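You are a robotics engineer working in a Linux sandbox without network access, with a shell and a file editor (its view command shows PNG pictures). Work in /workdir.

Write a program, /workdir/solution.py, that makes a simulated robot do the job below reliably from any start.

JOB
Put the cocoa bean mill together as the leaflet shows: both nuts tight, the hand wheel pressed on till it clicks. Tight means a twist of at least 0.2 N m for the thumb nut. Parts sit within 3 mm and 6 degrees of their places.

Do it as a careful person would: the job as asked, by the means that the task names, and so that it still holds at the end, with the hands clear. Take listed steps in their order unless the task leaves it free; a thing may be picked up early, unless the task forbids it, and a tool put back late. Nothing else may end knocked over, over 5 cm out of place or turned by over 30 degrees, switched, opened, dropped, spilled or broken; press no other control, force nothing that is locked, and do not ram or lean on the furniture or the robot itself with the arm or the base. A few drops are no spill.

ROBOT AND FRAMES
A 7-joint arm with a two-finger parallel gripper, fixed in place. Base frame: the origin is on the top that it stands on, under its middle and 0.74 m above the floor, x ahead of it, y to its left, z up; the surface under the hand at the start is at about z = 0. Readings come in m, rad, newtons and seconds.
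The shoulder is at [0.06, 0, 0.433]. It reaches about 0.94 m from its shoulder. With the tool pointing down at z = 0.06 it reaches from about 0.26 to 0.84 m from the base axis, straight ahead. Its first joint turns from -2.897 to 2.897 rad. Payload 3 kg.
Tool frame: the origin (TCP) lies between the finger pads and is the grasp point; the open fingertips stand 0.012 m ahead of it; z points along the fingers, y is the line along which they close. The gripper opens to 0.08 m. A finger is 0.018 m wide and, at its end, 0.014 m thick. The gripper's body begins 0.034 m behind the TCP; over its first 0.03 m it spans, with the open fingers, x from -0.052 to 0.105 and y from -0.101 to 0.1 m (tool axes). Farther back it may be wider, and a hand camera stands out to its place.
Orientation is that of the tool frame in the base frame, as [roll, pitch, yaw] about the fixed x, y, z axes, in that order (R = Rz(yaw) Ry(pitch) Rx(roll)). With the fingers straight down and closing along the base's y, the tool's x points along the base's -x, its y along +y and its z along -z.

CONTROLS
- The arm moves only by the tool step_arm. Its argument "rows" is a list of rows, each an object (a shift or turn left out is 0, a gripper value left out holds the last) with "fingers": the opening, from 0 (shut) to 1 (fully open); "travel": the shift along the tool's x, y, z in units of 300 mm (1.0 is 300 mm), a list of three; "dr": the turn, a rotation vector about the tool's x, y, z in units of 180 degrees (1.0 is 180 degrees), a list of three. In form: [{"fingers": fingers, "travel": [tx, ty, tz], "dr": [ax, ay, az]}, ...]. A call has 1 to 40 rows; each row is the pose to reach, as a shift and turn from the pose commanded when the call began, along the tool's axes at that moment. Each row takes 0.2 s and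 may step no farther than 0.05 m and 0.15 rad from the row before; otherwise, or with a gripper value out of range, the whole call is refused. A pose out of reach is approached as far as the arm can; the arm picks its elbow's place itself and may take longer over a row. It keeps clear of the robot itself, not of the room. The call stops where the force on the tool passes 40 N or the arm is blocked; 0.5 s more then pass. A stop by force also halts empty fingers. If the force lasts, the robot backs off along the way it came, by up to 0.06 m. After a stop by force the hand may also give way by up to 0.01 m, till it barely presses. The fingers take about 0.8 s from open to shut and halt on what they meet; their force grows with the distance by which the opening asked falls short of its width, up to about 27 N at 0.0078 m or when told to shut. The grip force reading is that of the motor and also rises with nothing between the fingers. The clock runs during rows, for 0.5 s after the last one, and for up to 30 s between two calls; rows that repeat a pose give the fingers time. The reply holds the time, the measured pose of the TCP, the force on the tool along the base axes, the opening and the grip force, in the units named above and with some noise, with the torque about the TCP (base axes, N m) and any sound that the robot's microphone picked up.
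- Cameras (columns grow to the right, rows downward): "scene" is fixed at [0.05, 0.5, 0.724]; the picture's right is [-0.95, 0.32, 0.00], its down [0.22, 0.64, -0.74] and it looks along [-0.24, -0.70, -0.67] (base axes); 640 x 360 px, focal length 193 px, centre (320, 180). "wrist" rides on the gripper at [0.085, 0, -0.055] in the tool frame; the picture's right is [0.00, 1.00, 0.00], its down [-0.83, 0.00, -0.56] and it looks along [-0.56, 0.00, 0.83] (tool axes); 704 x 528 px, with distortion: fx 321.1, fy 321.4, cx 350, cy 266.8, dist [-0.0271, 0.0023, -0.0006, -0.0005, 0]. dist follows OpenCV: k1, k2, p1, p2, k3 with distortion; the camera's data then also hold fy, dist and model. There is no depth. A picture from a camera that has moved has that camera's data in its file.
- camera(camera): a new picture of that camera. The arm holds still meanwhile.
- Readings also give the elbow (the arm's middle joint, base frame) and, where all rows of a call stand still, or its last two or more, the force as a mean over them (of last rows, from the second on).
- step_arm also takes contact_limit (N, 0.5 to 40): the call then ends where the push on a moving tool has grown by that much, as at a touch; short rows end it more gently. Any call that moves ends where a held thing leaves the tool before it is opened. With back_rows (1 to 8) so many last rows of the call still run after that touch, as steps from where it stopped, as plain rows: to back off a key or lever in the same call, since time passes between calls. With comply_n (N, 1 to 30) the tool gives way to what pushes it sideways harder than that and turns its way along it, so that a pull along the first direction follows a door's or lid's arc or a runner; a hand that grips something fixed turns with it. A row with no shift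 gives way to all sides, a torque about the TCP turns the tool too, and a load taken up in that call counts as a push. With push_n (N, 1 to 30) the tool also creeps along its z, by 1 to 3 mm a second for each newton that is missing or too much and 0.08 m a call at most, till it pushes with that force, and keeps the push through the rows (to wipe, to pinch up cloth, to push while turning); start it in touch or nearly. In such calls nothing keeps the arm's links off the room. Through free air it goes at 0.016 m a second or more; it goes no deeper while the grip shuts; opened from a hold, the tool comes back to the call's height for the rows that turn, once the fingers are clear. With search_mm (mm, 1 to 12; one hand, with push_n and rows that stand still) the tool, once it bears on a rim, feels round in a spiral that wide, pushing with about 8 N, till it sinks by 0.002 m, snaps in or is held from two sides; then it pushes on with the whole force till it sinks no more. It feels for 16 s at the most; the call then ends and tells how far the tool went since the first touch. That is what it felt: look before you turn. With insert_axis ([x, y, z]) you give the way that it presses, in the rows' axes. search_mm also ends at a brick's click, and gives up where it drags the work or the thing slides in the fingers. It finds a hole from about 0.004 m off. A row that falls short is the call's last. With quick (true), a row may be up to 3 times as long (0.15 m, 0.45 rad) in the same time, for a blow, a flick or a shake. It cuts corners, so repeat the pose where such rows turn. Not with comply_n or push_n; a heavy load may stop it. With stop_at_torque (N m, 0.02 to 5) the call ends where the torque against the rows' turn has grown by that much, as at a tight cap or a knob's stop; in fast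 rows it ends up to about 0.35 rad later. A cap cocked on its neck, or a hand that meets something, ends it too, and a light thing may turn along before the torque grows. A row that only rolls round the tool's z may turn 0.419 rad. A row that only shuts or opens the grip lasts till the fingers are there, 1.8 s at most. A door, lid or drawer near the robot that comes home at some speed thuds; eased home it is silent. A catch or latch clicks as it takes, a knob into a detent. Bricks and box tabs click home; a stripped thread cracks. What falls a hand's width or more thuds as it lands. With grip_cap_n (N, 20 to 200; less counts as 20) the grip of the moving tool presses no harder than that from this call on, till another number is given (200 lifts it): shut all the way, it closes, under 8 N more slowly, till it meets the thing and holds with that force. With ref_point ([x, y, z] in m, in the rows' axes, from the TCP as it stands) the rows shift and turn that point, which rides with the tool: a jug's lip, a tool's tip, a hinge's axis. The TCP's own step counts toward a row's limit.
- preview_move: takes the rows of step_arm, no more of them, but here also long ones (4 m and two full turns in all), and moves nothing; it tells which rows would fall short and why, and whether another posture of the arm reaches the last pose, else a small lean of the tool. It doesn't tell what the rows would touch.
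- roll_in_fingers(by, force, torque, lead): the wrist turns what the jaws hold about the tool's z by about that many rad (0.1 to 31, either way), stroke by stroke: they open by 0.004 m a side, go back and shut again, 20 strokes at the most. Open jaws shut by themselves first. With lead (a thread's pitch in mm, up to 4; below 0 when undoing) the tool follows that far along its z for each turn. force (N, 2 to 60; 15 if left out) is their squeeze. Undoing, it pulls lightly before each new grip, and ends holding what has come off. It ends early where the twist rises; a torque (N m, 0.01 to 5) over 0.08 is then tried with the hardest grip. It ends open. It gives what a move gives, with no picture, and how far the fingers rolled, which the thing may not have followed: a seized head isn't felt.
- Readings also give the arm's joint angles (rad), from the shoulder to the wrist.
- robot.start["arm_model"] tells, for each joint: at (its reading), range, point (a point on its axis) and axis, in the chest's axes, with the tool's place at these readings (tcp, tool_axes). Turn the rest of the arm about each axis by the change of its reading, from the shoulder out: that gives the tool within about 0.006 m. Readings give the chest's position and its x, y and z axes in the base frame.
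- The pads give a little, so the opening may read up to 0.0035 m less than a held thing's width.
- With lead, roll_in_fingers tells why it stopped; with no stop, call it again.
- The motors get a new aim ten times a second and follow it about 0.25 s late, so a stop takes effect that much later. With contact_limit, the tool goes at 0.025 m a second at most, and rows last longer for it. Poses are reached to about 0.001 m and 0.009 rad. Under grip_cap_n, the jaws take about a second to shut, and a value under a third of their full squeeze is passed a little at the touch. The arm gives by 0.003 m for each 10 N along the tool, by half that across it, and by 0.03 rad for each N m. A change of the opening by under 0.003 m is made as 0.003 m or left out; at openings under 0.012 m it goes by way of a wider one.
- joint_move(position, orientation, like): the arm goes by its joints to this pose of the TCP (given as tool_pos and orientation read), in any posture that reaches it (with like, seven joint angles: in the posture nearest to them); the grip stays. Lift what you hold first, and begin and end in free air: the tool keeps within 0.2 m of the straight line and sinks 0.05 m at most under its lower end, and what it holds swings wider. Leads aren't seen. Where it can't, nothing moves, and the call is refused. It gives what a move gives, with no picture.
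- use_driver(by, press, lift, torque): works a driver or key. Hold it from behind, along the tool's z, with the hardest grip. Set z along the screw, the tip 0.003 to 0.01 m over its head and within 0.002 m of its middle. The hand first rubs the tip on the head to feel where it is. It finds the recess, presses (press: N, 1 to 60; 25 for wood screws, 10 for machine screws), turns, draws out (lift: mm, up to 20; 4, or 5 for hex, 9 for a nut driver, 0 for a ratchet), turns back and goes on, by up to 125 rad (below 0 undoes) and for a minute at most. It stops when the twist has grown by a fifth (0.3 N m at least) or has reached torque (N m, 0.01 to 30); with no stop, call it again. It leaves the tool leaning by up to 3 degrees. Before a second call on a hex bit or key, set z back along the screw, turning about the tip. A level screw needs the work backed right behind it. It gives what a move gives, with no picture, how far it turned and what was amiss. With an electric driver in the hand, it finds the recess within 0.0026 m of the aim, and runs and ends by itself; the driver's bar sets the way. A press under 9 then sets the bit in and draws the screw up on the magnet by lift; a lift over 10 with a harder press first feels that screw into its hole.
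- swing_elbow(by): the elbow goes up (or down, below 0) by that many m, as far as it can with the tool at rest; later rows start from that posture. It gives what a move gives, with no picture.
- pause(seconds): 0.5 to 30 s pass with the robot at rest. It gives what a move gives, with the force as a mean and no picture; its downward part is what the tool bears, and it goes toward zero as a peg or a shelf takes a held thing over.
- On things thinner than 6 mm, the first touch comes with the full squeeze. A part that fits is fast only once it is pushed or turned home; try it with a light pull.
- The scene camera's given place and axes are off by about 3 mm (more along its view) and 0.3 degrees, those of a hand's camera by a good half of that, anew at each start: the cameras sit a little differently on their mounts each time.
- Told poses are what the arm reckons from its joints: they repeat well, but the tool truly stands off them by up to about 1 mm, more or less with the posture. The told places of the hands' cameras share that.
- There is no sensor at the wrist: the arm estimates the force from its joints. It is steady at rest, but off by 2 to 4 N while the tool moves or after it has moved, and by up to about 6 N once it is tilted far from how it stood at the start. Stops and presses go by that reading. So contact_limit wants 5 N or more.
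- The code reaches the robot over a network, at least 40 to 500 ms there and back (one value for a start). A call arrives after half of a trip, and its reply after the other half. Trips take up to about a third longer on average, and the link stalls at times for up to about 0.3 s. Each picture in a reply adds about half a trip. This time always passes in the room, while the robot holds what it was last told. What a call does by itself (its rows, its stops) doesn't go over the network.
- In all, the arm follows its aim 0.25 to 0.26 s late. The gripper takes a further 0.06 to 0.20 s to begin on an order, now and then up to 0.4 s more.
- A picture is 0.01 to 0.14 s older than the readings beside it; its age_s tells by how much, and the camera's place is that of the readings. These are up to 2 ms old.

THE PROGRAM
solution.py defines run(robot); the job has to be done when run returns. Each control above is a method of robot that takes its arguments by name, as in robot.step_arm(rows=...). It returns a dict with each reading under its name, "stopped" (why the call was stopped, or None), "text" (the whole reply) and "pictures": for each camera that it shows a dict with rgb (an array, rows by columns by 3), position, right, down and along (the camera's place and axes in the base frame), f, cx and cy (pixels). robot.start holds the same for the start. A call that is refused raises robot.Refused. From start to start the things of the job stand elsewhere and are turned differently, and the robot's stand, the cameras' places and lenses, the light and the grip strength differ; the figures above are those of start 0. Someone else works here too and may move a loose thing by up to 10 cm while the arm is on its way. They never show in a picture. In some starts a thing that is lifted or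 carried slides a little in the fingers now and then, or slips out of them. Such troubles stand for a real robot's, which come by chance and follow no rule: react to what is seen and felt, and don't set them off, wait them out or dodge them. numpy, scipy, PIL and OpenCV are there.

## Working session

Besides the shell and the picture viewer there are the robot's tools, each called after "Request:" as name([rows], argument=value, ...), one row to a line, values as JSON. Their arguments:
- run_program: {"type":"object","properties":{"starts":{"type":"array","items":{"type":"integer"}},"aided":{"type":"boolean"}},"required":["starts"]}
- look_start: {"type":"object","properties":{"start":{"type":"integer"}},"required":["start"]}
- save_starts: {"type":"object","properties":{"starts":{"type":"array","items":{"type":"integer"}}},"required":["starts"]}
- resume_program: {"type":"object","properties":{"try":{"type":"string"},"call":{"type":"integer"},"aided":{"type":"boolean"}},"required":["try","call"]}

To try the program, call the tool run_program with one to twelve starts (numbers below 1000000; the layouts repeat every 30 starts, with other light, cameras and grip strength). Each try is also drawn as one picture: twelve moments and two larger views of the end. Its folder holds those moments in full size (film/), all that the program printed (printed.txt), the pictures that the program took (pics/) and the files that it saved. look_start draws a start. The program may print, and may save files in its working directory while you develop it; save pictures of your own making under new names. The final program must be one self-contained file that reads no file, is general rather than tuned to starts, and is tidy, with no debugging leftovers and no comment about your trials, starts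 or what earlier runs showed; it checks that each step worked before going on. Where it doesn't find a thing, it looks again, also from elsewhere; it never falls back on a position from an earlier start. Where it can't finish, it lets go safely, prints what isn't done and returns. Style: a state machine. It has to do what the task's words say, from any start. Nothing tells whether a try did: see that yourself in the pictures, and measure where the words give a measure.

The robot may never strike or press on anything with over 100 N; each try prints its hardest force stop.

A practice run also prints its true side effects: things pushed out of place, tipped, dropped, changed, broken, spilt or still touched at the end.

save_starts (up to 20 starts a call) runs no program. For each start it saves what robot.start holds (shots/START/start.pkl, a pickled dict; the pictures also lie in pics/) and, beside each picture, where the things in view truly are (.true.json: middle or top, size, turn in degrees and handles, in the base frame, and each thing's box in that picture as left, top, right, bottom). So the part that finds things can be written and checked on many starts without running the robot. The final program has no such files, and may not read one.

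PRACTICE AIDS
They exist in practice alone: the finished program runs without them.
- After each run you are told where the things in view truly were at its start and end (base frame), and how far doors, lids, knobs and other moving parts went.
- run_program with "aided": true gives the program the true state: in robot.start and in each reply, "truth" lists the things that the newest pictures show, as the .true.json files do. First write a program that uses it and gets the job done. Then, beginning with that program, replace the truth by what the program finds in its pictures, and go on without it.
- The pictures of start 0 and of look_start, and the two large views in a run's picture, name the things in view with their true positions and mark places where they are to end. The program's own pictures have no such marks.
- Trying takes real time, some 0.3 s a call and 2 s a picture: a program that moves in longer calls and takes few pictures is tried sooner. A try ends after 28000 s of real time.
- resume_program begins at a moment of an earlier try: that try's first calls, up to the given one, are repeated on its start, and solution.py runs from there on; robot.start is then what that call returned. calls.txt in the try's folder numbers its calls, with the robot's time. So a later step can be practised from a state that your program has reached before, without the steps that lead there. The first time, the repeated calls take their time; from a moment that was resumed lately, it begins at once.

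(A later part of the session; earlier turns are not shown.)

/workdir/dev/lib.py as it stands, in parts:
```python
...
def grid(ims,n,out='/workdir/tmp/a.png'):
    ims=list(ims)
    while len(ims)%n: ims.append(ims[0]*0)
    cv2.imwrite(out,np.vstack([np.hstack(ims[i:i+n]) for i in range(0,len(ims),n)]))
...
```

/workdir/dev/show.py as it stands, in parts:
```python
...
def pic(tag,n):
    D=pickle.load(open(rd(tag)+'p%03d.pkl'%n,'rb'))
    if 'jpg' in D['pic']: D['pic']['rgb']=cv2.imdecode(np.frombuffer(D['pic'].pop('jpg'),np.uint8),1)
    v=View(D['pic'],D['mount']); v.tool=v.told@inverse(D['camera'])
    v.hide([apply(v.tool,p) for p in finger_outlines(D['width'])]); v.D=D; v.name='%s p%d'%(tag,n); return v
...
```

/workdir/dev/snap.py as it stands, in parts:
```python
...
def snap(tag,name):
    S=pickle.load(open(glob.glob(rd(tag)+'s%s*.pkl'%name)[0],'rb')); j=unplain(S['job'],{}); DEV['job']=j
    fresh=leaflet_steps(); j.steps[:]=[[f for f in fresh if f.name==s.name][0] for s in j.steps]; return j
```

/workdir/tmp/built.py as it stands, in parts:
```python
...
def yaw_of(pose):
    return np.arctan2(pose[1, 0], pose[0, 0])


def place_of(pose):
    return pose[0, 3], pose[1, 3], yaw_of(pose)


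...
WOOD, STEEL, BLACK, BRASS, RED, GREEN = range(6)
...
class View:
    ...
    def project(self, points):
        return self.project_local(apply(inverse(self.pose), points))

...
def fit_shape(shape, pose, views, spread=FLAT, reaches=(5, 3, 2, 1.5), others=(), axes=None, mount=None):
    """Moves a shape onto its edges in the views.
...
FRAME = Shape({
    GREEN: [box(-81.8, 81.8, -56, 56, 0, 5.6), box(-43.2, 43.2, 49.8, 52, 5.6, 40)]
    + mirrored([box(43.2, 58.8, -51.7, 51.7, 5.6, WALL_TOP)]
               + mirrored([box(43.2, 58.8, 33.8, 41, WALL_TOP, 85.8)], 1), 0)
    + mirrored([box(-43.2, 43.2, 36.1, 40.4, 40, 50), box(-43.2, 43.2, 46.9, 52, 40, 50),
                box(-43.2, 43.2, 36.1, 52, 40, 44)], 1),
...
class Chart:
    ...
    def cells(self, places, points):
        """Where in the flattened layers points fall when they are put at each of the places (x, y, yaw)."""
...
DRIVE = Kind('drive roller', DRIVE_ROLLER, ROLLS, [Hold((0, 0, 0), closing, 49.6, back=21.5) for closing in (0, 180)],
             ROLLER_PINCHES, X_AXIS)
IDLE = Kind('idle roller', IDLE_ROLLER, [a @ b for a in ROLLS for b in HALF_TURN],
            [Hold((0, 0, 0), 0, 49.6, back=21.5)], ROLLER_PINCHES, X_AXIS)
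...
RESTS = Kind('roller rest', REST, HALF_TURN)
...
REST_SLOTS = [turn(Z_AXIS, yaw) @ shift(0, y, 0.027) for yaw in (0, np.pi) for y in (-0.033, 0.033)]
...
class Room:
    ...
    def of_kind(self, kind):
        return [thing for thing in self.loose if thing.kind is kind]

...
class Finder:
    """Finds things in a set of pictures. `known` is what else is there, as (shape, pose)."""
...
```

```bash
cd /workdir && head -80 runs/029_start133/log.txt | cut -c1-220; cat dev/show.py; cat dev/snap.py
```

```text
[find_mill] left bearing block t=0 #0 real 0 
   #1 joint_move  -> [ -0.2 -61.8 420.4] F[ 1.2 -1.4 -0.8] w80.0 
   #2 pause  -> [ -0.  -61.6 420.2] F[ 1.1 -1.3 -0.7] w80.0 
[find_leaflet] left bearing block t=3 #3 real 5 
[calibrate] left bearing block t=3 #3 real 6 
   #4 joint_move  -> [ 42.3  41.9 159.6] F[ 1.2 -0.7 -0.1] w80.0 
   #5 pause  -> [ 42.2  41.9 159.8] F[ 1.3 -0.6  0. ] w80.0 
   #7 joint_move  -> [-42.8  42.8 160. ] F[ 0.3 -0.7  0. ] w80.0 
   #8 pause  -> [-42.8  42.7 160. ] F[ 0.3 -0.7  0. ] w80.0 
   #10 joint_move  -> [-42.5 -41.9 160.1] F[ 0.2 -0.4 -0.4] w80.0 
   #11 pause  -> [-42.6 -41.8 160.1] F[ 0.3 -0.3 -0.4] w80.0 
   #13 joint_move  -> [ 42.5 -42.3 160.1] F[1.1 0.6 1.2] w80.0 
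   #14 pause  -> [ 42.4 -42.4 160.1] F[1.1 0.6 1.2] w80.0 
   p005 calibrate 0.66 n7781 at [1.6 0.7 0. ] moved [1.6 0.7 0. ] rot [ 0.   0.  -0.1]
[survey] left bearing block t=26 #15 real 24 
   #16 joint_move  -> [-300.9   21.8  400.3] F[-0.5 -0.3  0.5] w80.0 
   #17 pause  -> [-300.8   21.9  400.1] F[-0.5 -0.3  0.4] w80.0 
   #19 joint_move  -> [ -0.4  22.1 400.6] F[-1.3 -0.1  0.6] w80.0 
   #20 pause  -> [ -0.3  21.9 400.4] F[-1.4 -0.1  0.5] w80.0 
   #22 joint_move  -> [300.   21.4 400.6] F[ 0.7 -0.5  0.4] w80.0 
   #23 pause  -> [299.6  21.7 400.7] F[ 0.6 -0.6  0.4] w80.0 
   #25 joint_move  -> [349.9 182.  400.8] F[ 0.  -1.6  1.4] w80.0 
   #26 pause  -> [349.7 181.6 400.9] F[-0.1 -1.6  1.3] w80.0 
   #28 joint_move  -> [ 114.9 -109.3  379.8] F[-1.1 -0.4 -0.4] w80.0 
   #29 pause  -> [ 114.9 -109.5  379.7] F[-0.7 -0.4 -0.5] w80.0 
   #31 joint_move  -> [-200.5 -158.3  400.6] F[ 0.1 -1.2  0.4] w80.0 
   #32 pause  -> [-200.4 -158.3  400.5] F[ 0.2 -1.1  0.3] w80.0 
   #34 joint_move  -> [-300.    58.4  400.2] F[-0.1 -0.1 -0.2] w80.0 
   #35 pause  -> [-300.    58.4  400.3] F[ 0.  -0.1 -0.1] w80.0 
   loose [('roller rest', '[-249.4   91.8    0. ]'), ('idle roller', '[-216.7   99.1   27. ]'), ('bean hopper', '[343.7 165.    0. ]'), ('nib pan', '[320.  -57.8   0. ]'), ('hand wheel', '[151.8   6.2   0. ]'), ('bearing
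[choose] left bearing block t=60 #36 real 54 
   plan bearing block at [-212.2 -119.1    0. ] tilt 0 w16 o28 lean 0 cost 0.4 -> mill [-51.   -0.   79.8] lean 0 cost 1.4
[approach] left bearing block t=60 #36 real 55 
   #37 step_arm  -> [-300.    58.4  400.2] F[ 0.  -0.1 -0.1] w28.2 
   #38 joint_move  -> [-212.3 -119.3  142.7] F[ 0.5  0.4 -0.5] w28.2 
   #39 pause  -> [-212.4 -119.1  142.8] F[ 0.5  0.4 -0.5] w28.2 
   p013 see_thing 0.95 n210 at [-212.7 -118.9    0. ] moved [-0.5  0.2  0. ] rot [ 0.  0. -0.]
   p013 see_thing 0.95 n210 at [-212.7 -118.9    0.1] moved [0.  0.  0.1] rot [-0. -0. -0.]
   #41 step_arm {'contact_limit': 10} -> [-213.4 -118.9   48.9] F[-0.4 -0.7  0. ] w28.2 
   #42 pause  -> [-213.3 -118.9   48.8] F[-0.4 -0.9  0.1] w28.2 
   p014 see_thing 0.80 n306 at [-212.7 -119.2    0. ] moved [ 0.  -0.3  0. ] rot [ 0.  0. -0.]
   p014 see_thing 0.84 n305 at [-212.6 -118.8    0.5] moved [0.  0.4 0.5] rot [-0.  0.  0.]
[pick] left bearing block t=72 #43 real 63 
   #44 step_arm {'contact_limit': 8} -> [-212.2 -119.4   18.2] F[ 0.1  0.  -0.7] w28.2 
   #45 step_arm  -> [-212.3 -119.4   18.4] F[ 0.2  0.  -0.4] w15.8 
[carry] left bearing block t=78 #45 real 66 
   #46 step_arm  -> [-212.1 -119.4   47.6] F[-0.1  0.3 -1.9] w15.8 
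   #47 step_arm  -> [-50.6   0.3 164.4] F[-0.2  0.8 -2. ] w15.8 
   #48 step_arm {'contact_limit': 10} -> [-51.8  -0.8 140.5] F[ 0.4 -0.5 -0.8] w15.8 
[line_up] left bearing block t=83 #48 real 74 
   #49 step_arm {'contact_limit': 10} -> [-50.8  -0.1 140.1] F[ 0.3 -0.5 -1.2] w15.8 
   #50 pause  -> [-50.8  -0.1 140.1] F[ 0.3 -0.5 -1.2] w15.8 
   p015 see_held 0.79 n247 at [ 0.8 -0.1 17.8] moved [ 0.6 -0.1 -0.6] rot [ 0.  -0.1 -0.1]
   p015 see_mill 0.60 n1758 at [ 0.   0.2 -0.2] moved [ 0.   0.2 -0.2] rot [-0.1  0.   0.1]
   #52 step_arm {'contact_limit': 10} -> [-50.6   0.5 130.8] F[ 0.1 -0.9 -1.4] w15.8 
   #53 pause  -> [-50.6   0.4 130.8] F[ 0.  -0.8 -1.2] w15.8 
   p016 see_held 0.79 n247 at [ 0.8 -0.1 17.8] moved [ 0. -0. -0.] rot [ 0.1 -0.   0. ]
   p016 see_mill 0.59 n1789 at [ 0.   0.1 -0.3] moved [-0.  -0.1 -0.1] rot [-0. -0. -0.]
[insert] left bearing block t=88 #54 real 83 
   #55 step_arm {'contact_limit': 10} -> [-51.6   0.   80.5] F[ 2.1 -2.2  4.6] w15.8 
   depth left 1.1
[release] left bearing block t=94 #55 real 91 
   #56 step_arm  -> [-51.6  -0.1  80.4] F[ 0.6 -0.3  0.6] w20.8 
[check] left bearing block t=95 #56 real 93 
   #57 pause  -> [-51.6   0.   80.4] F[ 0.6 -0.2  0.5] w20.8 
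   p017 see_mill 0.49 n1946 at [-0.1 -0.  -0.3] moved [-0.1 -0.2 -0. ] rot [-0.1 -0.  -0. ]
   p017 see_on_mill 0.75 n186 at [-51.7   0.3  62.3] moved [-0.6  0.3  0.8] rot [ 0.  -0.2 -0. ]
[next_step] left bearing block t=96 #58 real 94 
   #59 step_arm  -> [-50.9   0.1 138.3] F[ 0.5 -1.3 -0.3] w20.8 
   #60 step_arm  -> [-50.7   0.  142.8] F[ 0.9 -1.3 -0.4] w20.8 
[choose] right bearing block t=100 #60 real 97 
   plan bearing block at [-369.7  104.6    0. ] tilt 0 w16 o28 lean 20 cost 2.1 -> mill [51.   0.  79.8] lean 20 cost 1.5
[approach] right bearing block t=100 #60 real 97 
   #61 step_arm  -> [-50.8   0.  142.8] F[ 0.8 -1.3 -0.4] w27.9 
   #62 joint_move  -> [-370.   104.7  183.3] F[ 0.1 -0.3  0.8] w27.9 
   #63 joint_move  -> [-369.3  105.1  142.8] F[ 0.9 -0.9  0.6] w27.9 
   #64 pause  -> [-369.4  104.4  142.7] F[ 0.7 -1.   0.3] w27.9 
   p018 see_thing 0.85 n234 at [-369.7  104.6    0. ] moved [-0.  0.  0.] rot [ 0.   0.  -0.2]
   p018 see_thing 0.85 n234 at [-369.6  104.6    0.3] moved [0.2 0.  0.3] rot [-0.  0. -0.]
   #66 step_arm {'contact_limit': 10} -> [-368.9  105.1   48.3] F[ 1.2 -0.4  0.6] w27.9 
from lib import *
KINDS={k.name:k for k in (BLOCKS,BARS,NUTS,DRIVE,IDLE,WHEELS,HOPPERS,PANS,RESTS,MILLS)}
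def rd(tag):
    if '_' in tag: return sorted(glob.glob('/workdir/runs/%s_start%s'%tuple(tag.split('_'))))[-1]+'/'
    return sorted(glob.glob('/workdir/runs/'+(tag+'*' if len(tag)==3 and tag[0]=='0' or tag[0]=='r' and 0 else tag[1:]+'_*' if tag[0]=='r' else '*_start'+tag)))[-1]+'/'
def pic(tag,n):
    D=pickle.load(open(rd(tag)+'p%03d.pkl'%n,'rb'))
    if 'jpg' in D['pic']: D['pic']['rgb']=cv2.imdecode(np.frombuffer(D['pic'].pop('jpg'),np.uint8),1)
    v=View(D['pic'],D['mount']); v.tool=v.told@inverse(D['camera'])
    v.hide([apply(v.tool,p) for p in finger_outlines(D['width'])]); v.D=D; v.name='%s p%d'%(tag,n); return v
def room_of(v):
    R=Room(); R.mill=v.D['mill']; R.leaflet=v.D['leaflet']; R.loose=[Thing(KINDS[n],p) for n,p in v.D['loose']]; R.fitted=[Thing(KINDS[n],p) for n,p in v.D['fitted']]; return R
def fits(tag):
    f=rd(tag)+'fits.pkl'; out=[]
    if os.path.exists(f):
        with open(f,'rb') as h:
            while True:
                try: out.append(pickle.load(h))
                except EOFError: break
    return out
if __name__=='__main__':
    ims=[]; full='-f' in sys.argv; raw='-r' in sys.argv; size=400
    for a in [a for a in sys.argv[1:] if not a.startswith('-')]:
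        tag,ns=a.split(':')
        for n in map(int,ns.split(',')):
            v=pic(tag,n); F=[(KINDS[k].shape,p) for i,k,p,w in fits(tag) if i==n]
            if not F and v.D['thing']:
                k=KINDS[v.D['thing'][0]]; F=[(k.shape,v.tool@v.D['held'] if v.D['held'] is not None else v.D['thing'][1])]
            if full:
                im=np.ascontiguousarray(v.rgb[...,::-1]).copy()
                for sh,T in ([] if raw else F):
                    e=Edges(sh,T,v,[o for o in F if o[0] is not sh],step=3); e.place(T)
                    for p in e.pixels: cv2.circle(im,(int(p[0]*16),int(p[1]*16)),10,(255,0,255),-1,cv2.LINE_AA,4)
                cv2.putText(im,v.name,(3,14),0,0.5,(0,255,255),1); ims.append(im)
            else: ims.append(overlay(v,F,size=size,pad=40))
    grid(ims,min(len(ims),2 if full else 4))
from show import *
exec(open('/workdir/dev/wrap.py').read().split('class Spy')[0].replace("np.set_printoptions(suppress=True, precision=1, linewidth=200)",""))
class Spy: pass
def snap(tag,name):
    S=pickle.load(open(glob.glob(rd(tag)+'s%s*.pkl'%name)[0],'rb')); j=unplain(S['job'],{}); DEV['job']=j
    fresh=leaflet_steps(); j.steps[:]=[[f for f in fresh if f.name==s.name][0] for s in j.steps]; return j
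```

```bash
cd /workdir && cat src/c_view.py src/d_parts.py src/e_find.py
```

```text
# --------------------------------------------------------------------------
# Pictures, and fitting shapes to their edges
# --------------------------------------------------------------------------

class View:
    """A picture with its camera's data. `mount` corrects the camera's told place."""

    def __init__(self, picture, mount=None):
        self.rgb = np.ascontiguousarray(picture['rgb'])
        self.height, self.width = self.rgb.shape[:2]
        u, _, vt = np.linalg.svd(np.c_[picture['right'], picture['down'], picture['along']])
        self.told = transform(picture['position'], u @ vt)
        self.focal = np.array([picture['f'], picture.get('fy', picture['f'])])
        self.centre = np.array([picture['cx'], picture['cy']]) - 0.5
        self.dist = np.array(picture.get('dist', np.zeros(5)), float)
        self.tone = cv2.GaussianBlur(self.rgb.astype(np.float32), (0, 0), 0.6)
        self.tone *= 128 / np.percentile(self.tone.max(2), 60)
        self.free = np.ones((self.height, self.width), bool)
        self.remount(np.zeros(6) if mount is None else mount)

    def remount(self, mount):
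        self.pose = self.told @ twist(mount)
        self.eye = self.pose[:3, 3]

    def hide(self, pieces):
        """Masks out convex pieces, each given by its corners."""
        mask = self.free.astype(np.uint8)
        for piece in pieces:
            cv2.fillConvexPoly(mask, cv2.convexHull(np.round(self.project(piece)).astype(np.int32)), 0)
        self.free = cv2.erode(mask, np.ones((5, 5))) > 0

    def project_local(self, points):
        x, y = (points[..., i] / np.maximum(points[..., 2], 1e-3) for i in (0, 1))
        k1, k2, p1, p2, k3 = self.dist
        r = np.minimum(x * x + y * y, 4.0)
        gain = 1 + r * (k1 + r * (k2 + r * k3))
        x, y = x * gain + 2 * p1 * x * y + p2 * (r + 2 * x * x), y * gain + 2 * p2 * x * y + p1 * (r + 2 * y * y)
        return np.stack([x, y], -1) * self.focal + self.centre

    def project(self, points):
        return self.project_local(apply(inverse(self.pose), points))

    def rays(self, pixels):
        matrix = np.array([[self.focal[0], 0, self.centre[0]], [0, self.focal[1], self.centre[1]], [0, 0, 1]])
        flat = cv2.undistortPoints(np.asarray(pixels, float).reshape(-1, 1, 2), matrix, self.dist)[:, 0]
        return np.c_[flat, np.ones(len(flat))] @ self.pose[:3, :3].T

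    def shows(self, pixels, margin=3):
        u, v = pixels[..., 0], pixels[..., 1]
        inside = (u > margin) & (u < self.width - 1 - margin) & (v > margin) & (v < self.height - 1 - margin)
        return inside & self.free[np.clip(v, 0, self.height - 1).astype(int), np.clip(u, 0, self.width - 1).astype(int)]

    def sample(self, pixels, image=None):
        image = self.tone if image is None else image
        grid = pixels.reshape(len(pixels), -1, 2).astype(np.float32)
        values = cv2.remap(image, grid[..., 0], grid[..., 1], cv2.INTER_LINEAR, borderMode=cv2.BORDER_REPLICATE)
        return values.reshape(pixels.shape[:-1] + image.shape[2:])


class Edges:
    """The edges that a shape at a pose should show in a view, less those hidden by other things."""

    def __init__(self, shape, pose, view, others=(), step=3.0):
        self.view = view
        eye = apply(inverse(pose), view.eye)
        spacing = step * np.linalg.norm(eye - (shape.low + shape.high) / 2) / view.focal[0]
        ends, share, outline = shape.edge_samples(eye, spacing)
        a, b = shape.corners[ends[:, 0]], shape.corners[ends[:, 1]]
        points = a + share[:, None] * (b - a)
        placed = apply(pose, points)
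        keep = view.shows(view.project(placed)) & ((placed - view.eye) @ view.pose[:3, 2] > 0.02)
        for other, other_pose in others:
            if keep.any():
                back = inverse(other_pose)
                other_eye = apply(back, view.eye)
                rays = apply(back, placed[keep]) - other_eye
                keep[keep] = other.cast(other_eye, rays)[0] > 1 - MM / np.linalg.norm(rays, axis=1)
        self.ends, self.share, self.outline = ends[keep], share[keep], outline[keep]
        self.points, self.tangents, self.trust = points[keep], unit(b - a)[keep], shape.trust[ends[keep, 0]]

    def place(self, pose):
        placed = apply(pose, self.points)
        self.pixels = self.view.project(placed)
        self.along = unit(self.view.project(placed + self.tangents @ pose[:3, :3].T * 1e-4) - self.pixels)
        self.across = self.along[:, ::-1] * (1, -1)

    def measure(self, pose, reach):
        """Finds the picture's edge within `reach` pixels across each sample; gives its offset and strength."""
        self.place(pose)
        offsets = np.arange(-reach - 1.0, reach + 1.01, 0.5)
        grid = (self.pixels[:, None, None] + offsets[None, :, None, None] * self.across[:, None, None]
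                + np.array([-1.0, 0.0, 1.0])[None, None, :, None] * self.along[:, None, None])
        profile = self.view.sample(grid).mean(2)
        slope = np.linalg.norm(profile[:, 2:] - profile[:, :-2], axis=2)
        left, mid, right = slope[:, :-2], slope[:, 1:-1], slope[:, 2:]
        offsets = offsets[2:-2]
        worth = np.sqrt(mid) * ((mid >= left) & (mid > right)) * np.exp(-0.5 * (offsets / (0.7 * reach)) ** 2)
        at = np.arange(len(mid)), worth.argmax(1)
        fine = 0.25 * (left[at] - right[at]) / np.minimum(left[at] - 2 * mid[at] + right[at], -1e-6)
        self.offset = offsets[at[1]] + np.clip(fine, -0.25, 0.25)
        self.strength = np.where(worth[at] > 0, np.clip((mid[at] - 2.0) / 10.0, 0, 1), 0)
        self.found = self.pixels + self.offset[:, None] * self.across

    def contrast(self, poses):
        """How much the picture changes across the samples, from 0 to 1, at each of many poses."""
        placed = self.points @ poses[:, :3, :3].transpose(0, 2, 1) + poses[:, None, :3, 3]
        pixels = self.view.project(placed)
        change = self.view.sample(pixels + 1.5 * self.across) - self.view.sample(pixels - 1.5 * self.across)
        return np.minimum(np.linalg.norm(change, axis=2) / 25, 1) @ self.trust / self.trust.sum()

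    def misses(self, camera_from_shape):
        pixels = self.view.project_local(apply(camera_from_shape, self.points))
        return np.sum((pixels - self.found) * self.across, 1)


class Fit:
    """A shape's pose as fitted to pictures, and the share of its edge samples that the pictures bear out."""

    def __init__(self, pose, score, samples, mount=None):
        self.pose, self.score, self.samples, self.mount = pose, score, samples, mount

    def evidence(self):
        """How many more samples the pictures bear out than they would by chance."""
        return self.samples * (self.score - 0.35)


FLAT = (0.02, 0.02, 0, 0, 0, 0.3)
FREE = (0.02, 0.02, 0.02, 0.3, 0.3, 0.3)
POSTURE_SPREAD = (0.001, 0.001, 0.0006, 0.002, 0.002, 0.003)
MOUNT_SPREAD = np.array([1.5 * MM] * 3 + [0.003] * 3)


def fit_shape(shape, pose, views, spread=FLAT, reaches=(5, 3, 2, 1.5), others=(), axes=None, mount=None):
    """Moves a shape onto its edges in the views.

    `spread` tells how far the pose may be off along and about the `axes` (0 holds that axis); these are the
    base's at the shape's origin unless given. Given a `mount`, the camera's place on the hand is fitted as well.
    """
    axes = shift(*pose[:3, 3]) if axes is None else axes
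    local = inverse(axes) @ pose
    spread = np.r_[spread, np.zeros(6) if mount is None else MOUNT_SPREAD]
    free = np.flatnonzero(spread)
    state = np.r_[np.zeros(6), np.zeros(6) if mount is None else mount]

    def misses(x):
        cameras = [e.view.pose if mount is None else e.view.told @ twist(x[6:]) for e in edges]
        return np.concatenate([e.misses(inverse(c) @ axes @ twist(x) @ local) for e, c in zip(edges, cameras)])

    for reach in reaches:
        edges = [e for e in (Edges(shape, pose, view, others) for view in views) if len(e.points) > 5]
        if not edges:
            return Fit(pose, 0.0, 0, mount)
        for e in edges:
            e.measure(pose, reach)
        strength = np.concatenate([e.strength * np.where(e.outline | (reach < 5), 1.0, 0.15) for e in edges])
        trust = np.concatenate([e.trust for e in edges])
        miss = misses(state)
        jac = np.stack([(misses(state + 1e-5 * np.eye(12)[i]) - miss) / 1e-5 for i in free], 1)
        step, prior = np.zeros(len(free)), 2.0 / spread[free] ** 2
        for scale in (1.0, 0.6, 0.4, 0.3, 0.3, 0.3):
            weight = trust * strength / (1 + ((miss + jac @ step) / (scale * reach + 0.15)) ** 2) ** 2
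            step = -np.linalg.solve(jac.T @ (jac * weight[:, None]) + np.diag(prior),
                                    jac.T @ (weight * miss) + prior * state[free])
        state[free] += step
        pose = axes @ twist(state) @ local
        if mount is not None:
            for view in views:
                view.remount(state[6:])
    score = np.average(strength * (np.abs(miss + jac @ step) < 0.5 * reaches[-1]), weights=trust)
    return Fit(pose, score, len(miss), None if mount is None else state[6:])


def search_shape(shape, pose, view, ranges, spread, others=(), axes=None, favour=0.04):
    """Like fit_shape, but it also tries a grid of shifts and turns, given as six lists of values.

    One of those has to score better than the given pose by `favour`.
    """
    axes = shift(*pose[:3, 3]) if axes is None else axes
    grid = np.array(list(itertools.product(*ranges)), float)
    moves = np.tile(np.eye(4), (len(grid), 1, 1))
    moves[:, :3, :3], moves[:, :3, 3] = Rotation.from_rotvec(grid[:, 3:]).as_matrix(), grid[:, :3]
    poses, seeds = axes @ moves @ inverse(axes) @ pose, [pose]
    edges = Edges(shape, pose, view, others, step=6.0)
    if len(edges.points) > 5:
        edges.place(pose)
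        contrast = np.concatenate([edges.contrast(batch) for batch in np.array_split(poses, len(poses) // 3000 + 1)])
        pitch = np.array([np.ptp(values) / max(len(values) - 1, 1) + 1e-9 for values in ranges])
        for _ in range(5):
            seeds.append(poses[contrast.argmax()])
            contrast[np.all(np.abs(grid - grid[contrast.argmax()]) < 1.5 * pitch, axis=1)] = 0
    fits = [fit_shape(shape, seed, [view], spread, (3, 2.5, 2, 1.5), others, axes) for seed in seeds]
    return max(fits, key=lambda fit: fit.score + favour * (fit is fits[0]))


def span(low, high, step):
    return np.arange(low, high + step / 2, step)


# --------------------------------------------------------------------------
# The mill, in mm. Its own axes: x toward the hand wheel, y to the back, z up
# --------------------------------------------------------------------------

STUD_X, STUD_TOP = 51.0, 110.0
WALL_TOP = 61.8
ROLLER_Y, ROLLER_Z = 18.3, 74.6
THREAD_PITCH, NUT_TORQUE = 1.25 * MM, 0.35


def lying(points):
    """Lays a solid that was built along z along x."""
    return points[:, [2, 0, 1]]


def rounded(half_x, half_y, radius, z):
    a = np.radians([0, 30, 60, 90])
    arc = np.c_[half_x - radius + radius * np.cos(a), half_y - radius + radius * np.sin(a), np.full(4, z)]
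    return np.vstack([arc, (arc * (-1, 1, 1))[::-1], arc * (-1, -1, 1), (arc * (1, -1, 1))[::-1]])


FRAME = Shape({
    GREEN: [box(-81.8, 81.8, -56, 56, 0, 5.6), box(-43.2, 43.2, 49.8, 52, 5.6, 40)]
    + mirrored([box(43.2, 58.8, -51.7, 51.7, 5.6, WALL_TOP)]
               + mirrored([box(43.2, 58.8, 33.8, 41, WALL_TOP, 85.8)], 1), 0)
    + mirrored([box(-43.2, 43.2, 36.1, 40.4, 40, 50), box(-43.2, 43.2, 46.9, 52, 40, 50),
                box(-43.2, 43.2, 36.1, 52, 40, 44)], 1),
    STEEL: mirrored([np.vstack([rod(3.9, WALL_TOP, STUD_TOP - 1.5, STUD_X, 0, 16), ring(3, STUD_TOP, STUD_X, 0, 16)])]
                    + mirrored([rod(5.8, 5.6, 10.8, 71.2, 44.1, 12)], 1), 0)})
BLOCK = Shape({
    BRASS: [box(-8, 8, -33, 33, 0, 7.8), box(-8, 8, -12, 12, 7.8, 18)]
    + mirrored([np.vstack([box(-8, 8, 24.4, 33, 7.8, 15), box(-8, 8, 26.1, 33, 15, 18)[1::2]])], 1)},
    [oblong(4.4, 4.4, 18), oblong(4.4, 4.4, 0)])
BAR = Shape({STEEL: [box(-8, 8, -33, 33, 0, 12)]}, [ring(4.75, 12, sides=20), ring(4.75, 0, sides=20)])
NUT = Shape({BLACK: [rod(13.3, 4, 15), rod(7, 0, 4, sides=20)]}, [ring(4.1, 15, sides=20), ring(4.1, 0, sides=20)])
ROLLER_STEEL = [lying(solid) for solid in [rod(17.8, -24.8, 24.8), rod(5, -60, 60, sides=20)]
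                + mirrored([rod(8, 39.5, 41, sides=20)], 2)]
IDLE_ROLLER = Shape({STEEL: ROLLER_STEEL}, rough=1)
DRIVE_ROLLER = Shape({STEEL: ROLLER_STEEL,
                      BRASS: [lying(np.vstack([rod(4, 60, 76.6, sides=20), ring(2.8, 78, sides=20)]))]}, rough=1)
WHEEL = Shape({RED: [np.vstack([rod(28.75, 15.8, 27, sides=48), ring(26.8, 29, sides=48)]), rod(12, 0, 15.8)]},
              [ring(4.1, 0, sides=20)])
HOPPER = Shape({
    STEEL: mirrored([box(-41.7, 41.7, 42.3, 45, 0, 55.3)], 1)
    + [box(-33.8, 33.8, -45, 45, 52, 55.3), np.vstack([oblong(25, 12.3, 55.3), oblong(34, 51.3, 100.5)])],
    BLACK: [box(-32.4, 32.4, -5.8, 5.8, 99, 107.2)]},
    [oblong(31, 48, 100.5), oblong(21.7, 9.7, 52)])
PAN = Shape({STEEL: [np.vstack([rounded(41.2, 47.8, 3.7, 0), rounded(41.2, 47.8, 3.7, 29.8)])],
             BLACK: [box(-8.6, 8.6, -69.5, -47, 8, 26.3)]}, [rounded(38.8, 45.4, 2.7, 29.8)])
# The hopper and the pan as the hollow things that they are.
HOPPER_WALLS = Boxes.around(
    mirrored([box(-41.7, 41.7, 42.3, 45, 0, 55.3), box(-34, 34, 44, 51.3, 92, 100.5), box(-33, 33, 34, 44, 80, 94)], 1)
    + mirrored([box(30.5, 33.5, -45, 45, 80, 100.5)], 0)
    + [box(-34, 34, -45, 45, 52, 55.3), box(-30, 30, -34, 34, 55.3, 80), box(-32.4, 32.4, -5.8, 5.8, 99, 107.2)])
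PAN_WALLS = Boxes.around(
    mirrored([box(38.8, 41.2, -47.8, 47.8, 0, 29.8)], 0) + mirrored([box(-41.2, 41.2, 45.4, 47.8, 0, 29.8)], 1)
    + [box(-41.2, 41.2, -47.8, 47.8, 0, 2.4), box(-8.6, 8.6, -69.5, -47, 8, 26.3)])
REST = Shape({
    STEEL: [box(-61.8, 61.8, -50, 50, 0, 6)]
    + mirrored([box(46, 58, -27, 27, 6, 30), box(46, 58, -50, 50, 6, 22)]
               + mirrored([box(46, 58, 39, 50, 6, 30)], 1), 0)})
LEAFLET = Shape({STEEL: [np.vstack([oblong(210, 96.5, 0), box(-210, 210, 37, 39, 264, 265)])]})


# --------------------------------------------------------------------------
# Finding things that stand on the table
# --------------------------------------------------------------------------

# Each hue's stretch in (log red/green, log green/blue), measured from the table's wood.
HUES = {WOOD: ((-0.09, -0.17), (0.06, 0.1)), STEEL: ((-0.35, -0.5), (-0.27, -0.4)), BRASS: ((-0.2, 0.24), (-0.03, 0.8)),
        RED: ((0.15, -0.43), (0.85, -0.3)), GREEN: ((-0.5, -0.33), (-0.95, -0.15))}


def colour_shares(view):
    """For each pixel, how far it has each of the colours: (rows, columns, 6)."""
    level = np.log(cv2.GaussianBlur(view.rgb.astype(np.float32), (0, 0), 0.8) + 4)
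    hue = level[..., :2] - level[..., 1:]
    wooden = (hue[..., 0] > 0.2) & (hue[..., 1] > 0.3) & (hue[..., 1] < 0.75) & view.free
    wood = np.median(level[wooden], 0) if wooden.mean() > 0.02 else np.log([160, 112, 65], dtype=np.float32)
    hue -= wood[:2] - wood[1:]
    shares = np.zeros(hue.shape[:2] + (6,), np.float32)
    for colour, (a, b) in HUES.items():
        along, off = np.subtract(b, a, dtype=np.float32), hue - np.float32(a)
        off -= np.clip(off @ along / (along @ along), 0, 1)[..., None] * along
        shares[..., colour] = np.exp(-np.linalg.norm(off, axis=2) / 0.03)
    shares /= shares.sum(2, keepdims=True) + 1e-30
    light = level[..., 1] - wood[1]
    shares[..., BLACK] = shares[..., STEEL] * np.clip((0.25 - light) / 0.4, 0, 1)
    shares[..., STEEL] *= np.clip((light + 0.75) / 0.35, 0, 1)
    return shares


def colour_match(shape, pose, view, others):
    """How far the pixels at which a shape should show have its colours, from 0 to 1."""
    corners = np.clip(view.project(apply(pose, shape.corners)), 0, (view.width, view.height))
    pixels = np.stack(np.meshgrid(*np.linspace(corners.min(0), corners.max(0), 30).T), -1).reshape(-1, 2)
    rays = view.rays(pixels)
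    casts = [s.cast(apply(inverse(p), view.eye), rays @ p[:3, :3]) for s, p in [(shape, pose), *others]]
    depths, colours = np.array([cast[0] for cast in casts]), casts[0][2]
    own = np.isfinite(depths[0]) & (depths.argmin(0) == 0) & view.shows(pixels)
    columns, rows = pixels[own].astype(int).T
    return colour_shares(view)[rows, columns, colours[own]].mean() if own.any() else 0.0


class Stencil:
    """Spots and edges that a shape shows from above when it lies in a given way."""

    def __init__(self, shape, lie, turns=2 * np.pi, keep=lambda points: points[:, 2] > -1):
        """`lie` is the shape's pose on the table; it looks the same after every `turns` rad about the vertical."""
        self.lie, self.turns = lie, turns
        corners, back = apply(self.lie, shape.corners), inverse(self.lie)
        low, high = corners.min(0)[:2] - 0.012, corners.max(0)[:2] + 0.012
        grid = np.stack(np.meshgrid(*(np.arange(a, b, 0.002) for a, b in zip(low, high)), [0.0]), -1)[:, :, 0]
        top = np.array([0, 0, 30.0])
        depth, _, colours = shape.cast(apply(back, top), (grid.reshape(-1, 3) - top) @ back[:3, :3].T)
        hit = np.isfinite(depth)
        spots = grid.reshape(-1, 3) + np.where(hit, 1 - depth, 0)[:, None] * top
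        outside = cv2.distanceTransform((~hit).reshape(grid.shape[:2]).astype(np.uint8), cv2.DIST_L2, 3).ravel()
        colours = np.where(hit, colours, np.where((outside > 2.2) & (outside < 5), WOOD, -1))
        colours[~keep(spots)] = -1
        main = np.bincount(colours[colours > WOOD]).argmax()
        chosen, weights = [], []
        for colour in np.unique(colours[colours >= 0]):
            own = np.flatnonzero(colours == colour)
            count = min(len(own), 70 if colour in (WOOD, main) else 15)
            chosen.append(np.random.default_rng(0).choice(own, count, replace=False))
            weights.append(np.full(count, (1.0 if colour in (WOOD, main) else min(0.6, len(own) / 50)) / count))
        chosen, weights = np.concatenate(chosen), np.concatenate(weights)
        self.main, self.spots, self.colours = main, spots[chosen], colours[chosen]
        self.weights = weights / weights.sum()
        self.radius = np.linalg.norm(self.spots[:, :2], axis=1).max()
        ends, share, _ = shape.edge_samples(apply(back, top + (0.01, 0.02, 0)), self.radius / 14)
        a, b = corners[ends[:, 0]], corners[ends[:, 1]]
        points = a + share[:, None] * (b - a)
        level = (np.abs(unit(b - a)[:, 2]) < 0.9) & keep(points)
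        self.edges, self.normals = points[level], np.arctan2(b[level, 0] - a[level, 0], a[level, 1] - b[level, 1])


class Chart:
    """A view laid flat on the table, as colour shares and edge directions."""

    CELL, REACH = 0.002, 1.5

    def __init__(self, view):
        self.view = view
        self.size = int(2 * min(self.REACH * view.eye[2], 0.6) / self.CELL)
        self.origin = view.eye[:2] - self.size * self.CELL / 2
        axis = np.arange(self.size) * self.CELL
        points = np.stack(np.meshgrid(self.origin[0] + axis, self.origin[1] + axis, [0.0]), -1)[:, :, 0]
        pixels = view.project(points)
        seen = view.shows(pixels) & (unit(points - view.eye) @ view.pose[:3, 2] > 0.55)
        shares = colour_shares(view)
        shares = np.dstack([view.sample(pixels, np.ascontiguousarray(shares[..., i:i + 3])) for i in (0, 3)])
        flat = np.log(view.sample(pixels) + 10)
        dx, dy = (cv2.Sobel(flat, cv2.CV_32F, *order) / 8 for order in ((1, 0), (0, 1)))
        doubled = np.dstack([np.sum(dx * dx - dy * dy, 2), np.sum(2 * dx * dy, 2)])
        doubled /= np.linalg.norm(doubled, axis=2, keepdims=True) + 0.006
        self.layers = np.dstack([shares, cv2.GaussianBlur(doubled, (0, 0), 0.8)]) * seen[..., None]
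        self.layers[[0, -1]] = self.layers[:, [0, -1]] = 0

    def cast_down(self, points):
        """The cells on which points appear."""
        eye = self.view.eye
        scale = eye[2] / np.maximum(eye[2] - points[..., 2:], 0.01)
        return (eye[:2] + (points[..., :2] - eye[:2]) * scale - self.origin) / self.CELL

    def without(self, things):
        """A copy in which the given (shape, pose) pairs are blanked."""
        blank = np.zeros((self.size, self.size), np.uint8)
        for shape, pose in things:
            for piece in shape.pieces:
                cells = self.cast_down(apply(pose, piece))
                cv2.fillConvexPoly(blank, cv2.convexHull(np.round(cells).astype(np.int32)), 1)
        chart = copy.copy(self)
        chart.layers = self.layers.copy()
        chart.layers[blank > 0] = np.eye(8)[WOOD] * 0.7
        return chart

    def cells(self, places, points):
        """Where in the flattened layers points fall when they are put at each of the places (x, y, yaw)."""
        eye = self.view.eye
        scale = (eye[2] / np.maximum(eye[2] - points[:, 2], 0.01) / self.CELL).astype(np.float32)
        weights = np.c_[places[:, :2] - eye[:2], np.cos(places[:, 2]), np.sin(places[:, 2])].astype(np.float32)
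        x, y, one, nil = points[:, 0], points[:, 1], np.ones(len(points)), np.zeros(len(points))
        column, row = (np.clip(weights @ (np.float32(terms) * scale) + (self.size / 2 + 0.5), 0, self.size - 1)
                       .astype(np.int32) for terms in ([one, nil, x, -y], [nil, one, y, x]))
        return (row * self.size + column) * 8

    def colour_scores(self, stencil, places, thin=1):
        weights = np.float32(stencil.weights[::thin] / stencil.weights[::thin].sum())
        return self.layers.take(self.cells(places, stencil.spots[::thin]) + stencil.colours[::thin]) @ weights

    def scores(self, stencil, places):
        """How well the stencil matches at the places, up to about 1."""
        cells, angle = self.cells(places, stencil.edges), np.float32(2 * (stencil.normals + places[:, 2:]))
        edge = self.layers.take(cells + 6) * np.cos(angle) + self.layers.take(cells + 7) * np.sin(angle)
        return 0.65 * self.colour_scores(stencil, places) + 0.6 * edge.mean(1)

    def polish(self, stencil, places, step):
        """The best place near the given ones, which are about a step apart, as (score, pose)."""
        moves = np.array(list(itertools.product((0, -1, 1), repeat=3))) * (step, step, 1.5 * step / stencil.radius)
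        scores = self.scores(stencil, places)
        for share in (0.5, 0.25, 0.12):
            places = (places[np.argsort(-scores)[:16], None] + share * moves).reshape(-1, 3)
            scores = self.scores(stencil, places)
        return scores.max(), flat_pose(*places[scores.argmax()]) @ stencil.lie

    def search(self, stencil, count=45):
        """The likely places for a stencil, as (score, pose)."""
        step = float(np.clip(stencil.radius / 9, 0.003, 0.012))
        axis = np.arange(0, self.size * self.CELL, step)
        places = np.stack(np.meshgrid(self.origin[0] + axis, self.origin[1] + axis, [0.0]), -1).reshape(-1, 3)
        height = stencil.spots[stencil.colours == stencil.main, 2].mean()
        middle = self.cells(places, np.array([[0, 0, height]]))[:, 0] // 8
        for colour, reach, least in ((stencil.main, 0.4, 0.15), (WOOD, 1.2, 0.2)):
            size = 2 * int(reach * stencil.radius / self.CELL) + 1
            keep = cv2.blur(self.layers[..., colour], (size, size)).take(middle) > least
            places, middle = places[keep], middle[keep]
        yaws = np.arange(0, max(stencil.turns, 1e-6), 1.5 * step / stencil.radius)
        places = (places[:, None] + yaws[:, None] * Z_AXIS).reshape(-1, 3)
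        found = []
        if len(places):
            batches = np.array_split(places, len(places) // 2000 + 1)
            scores = np.concatenate([self.colour_scores(stencil, batch, thin=2) for batch in batches])
            while len(found) < count and scores.max() > 0.5:
                close = np.linalg.norm(places[:, :2] - places[scores.argmax(), :2], axis=1) < 0.6 * stencil.radius
                found.append(self.polish(stencil, places[close][np.argsort(-scores[close])[:200]], step))
                scores[close] = 0
        return found
```

```bash
cd /workdir/dev && export OMP_NUM_THREADS=1 OPENBLAS_NUM_THREADS=1 && cat > rest1.py <<'EOF'
from snap import *
tag=sys.argv[1]; 
j=snap(tag,'036_choose'); room=j.room
rest=room.of_kind(RESTS)[0].pose
known=[(t.kind.shape,t.pose) for t in room.loose if t.kind is RESTS]+[(FRAME,room.mill)]
ims=[]
for ns in ([6,7,8],[9,10,11,12]):
    V=[pic(tag,n) for n in ns]; F=Finder(V)
    for slot in [rest@s for s in REST_SLOTS]:
        tip = np.c_[np.linspace(0.064, 0.074, 6), np.zeros(6), np.full(6, slot[2, 3] + 0.002)]
        b=[chart.layers.take(chart.cells(np.array([place_of(slot)]), tip) + BRASS).mean() for chart in F.charts]
        f=fit_shape(DRIVE.shape, slot, V, (0.002, 0.001, 0, 0, 0, 0.01), (3, 2, 2), known, axes=slot)
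        g=fit_shape(IDLE.shape, slot, V, (0.002, 0.001, 0, 0, 0, 0.01), (3, 2, 2), known, axes=slot)
        print(np.round(slot[:3,3],3), np.round(np.degrees(yaw_of(slot))), np.round(b,2).tolist(), round(f.score,2), f.samples, round(g.score,2), g.samples)
for n in (6,7,11,12):
    v=pic(tag,n); c=v.project(rest[:3,3]).astype(int); r=70
    im=np.ascontiguousarray(v.rgb[...,::-1]); im=cv2.copyMakeBorder(im,r,r,r,r,0)[c[1]:c[1]+2*r,c[0]:c[0]+2*r]
    ims.append(cv2.resize(im,(560,560),interpolation=cv2.INTER_CUBIC))
grid(ims,2)
EOF
python3 rest1.py 029_133
```

```text
[0.367 0.587 0.027] 13.0 [0.0, 0.0, 0.0] 0.36 539 0.45 477
[0.352 0.652 0.027] 13.0 [0.0, 0.0, 0.0] 0.35 383 0.41 342
[0.352 0.652 0.027] -167.0 [0.0, 0.0, 0.0] 0.32 421 0.41 342
[0.367 0.587 0.027] -167.0 [0.0, 0.0, 0.0] 0.33 600 0.45 477
[0.367 0.587 0.027] 13.0 [0.0, 0.0, 0.0, 0.0] 0.32 504 0.35 464
[0.352 0.652 0.027] 13.0 [0.0, 0.0, 0.0, 0.0] 0.38 376 0.45 336
[0.352 0.652 0.027] -167.0 [0.0, 0.0, 0.0, 0.0] 0.35 403 0.45 336
[0.367 0.587 0.027] -167.0 [0.0, 0.0, 0.0, 0.0] 0.29 583 0.34 464
```

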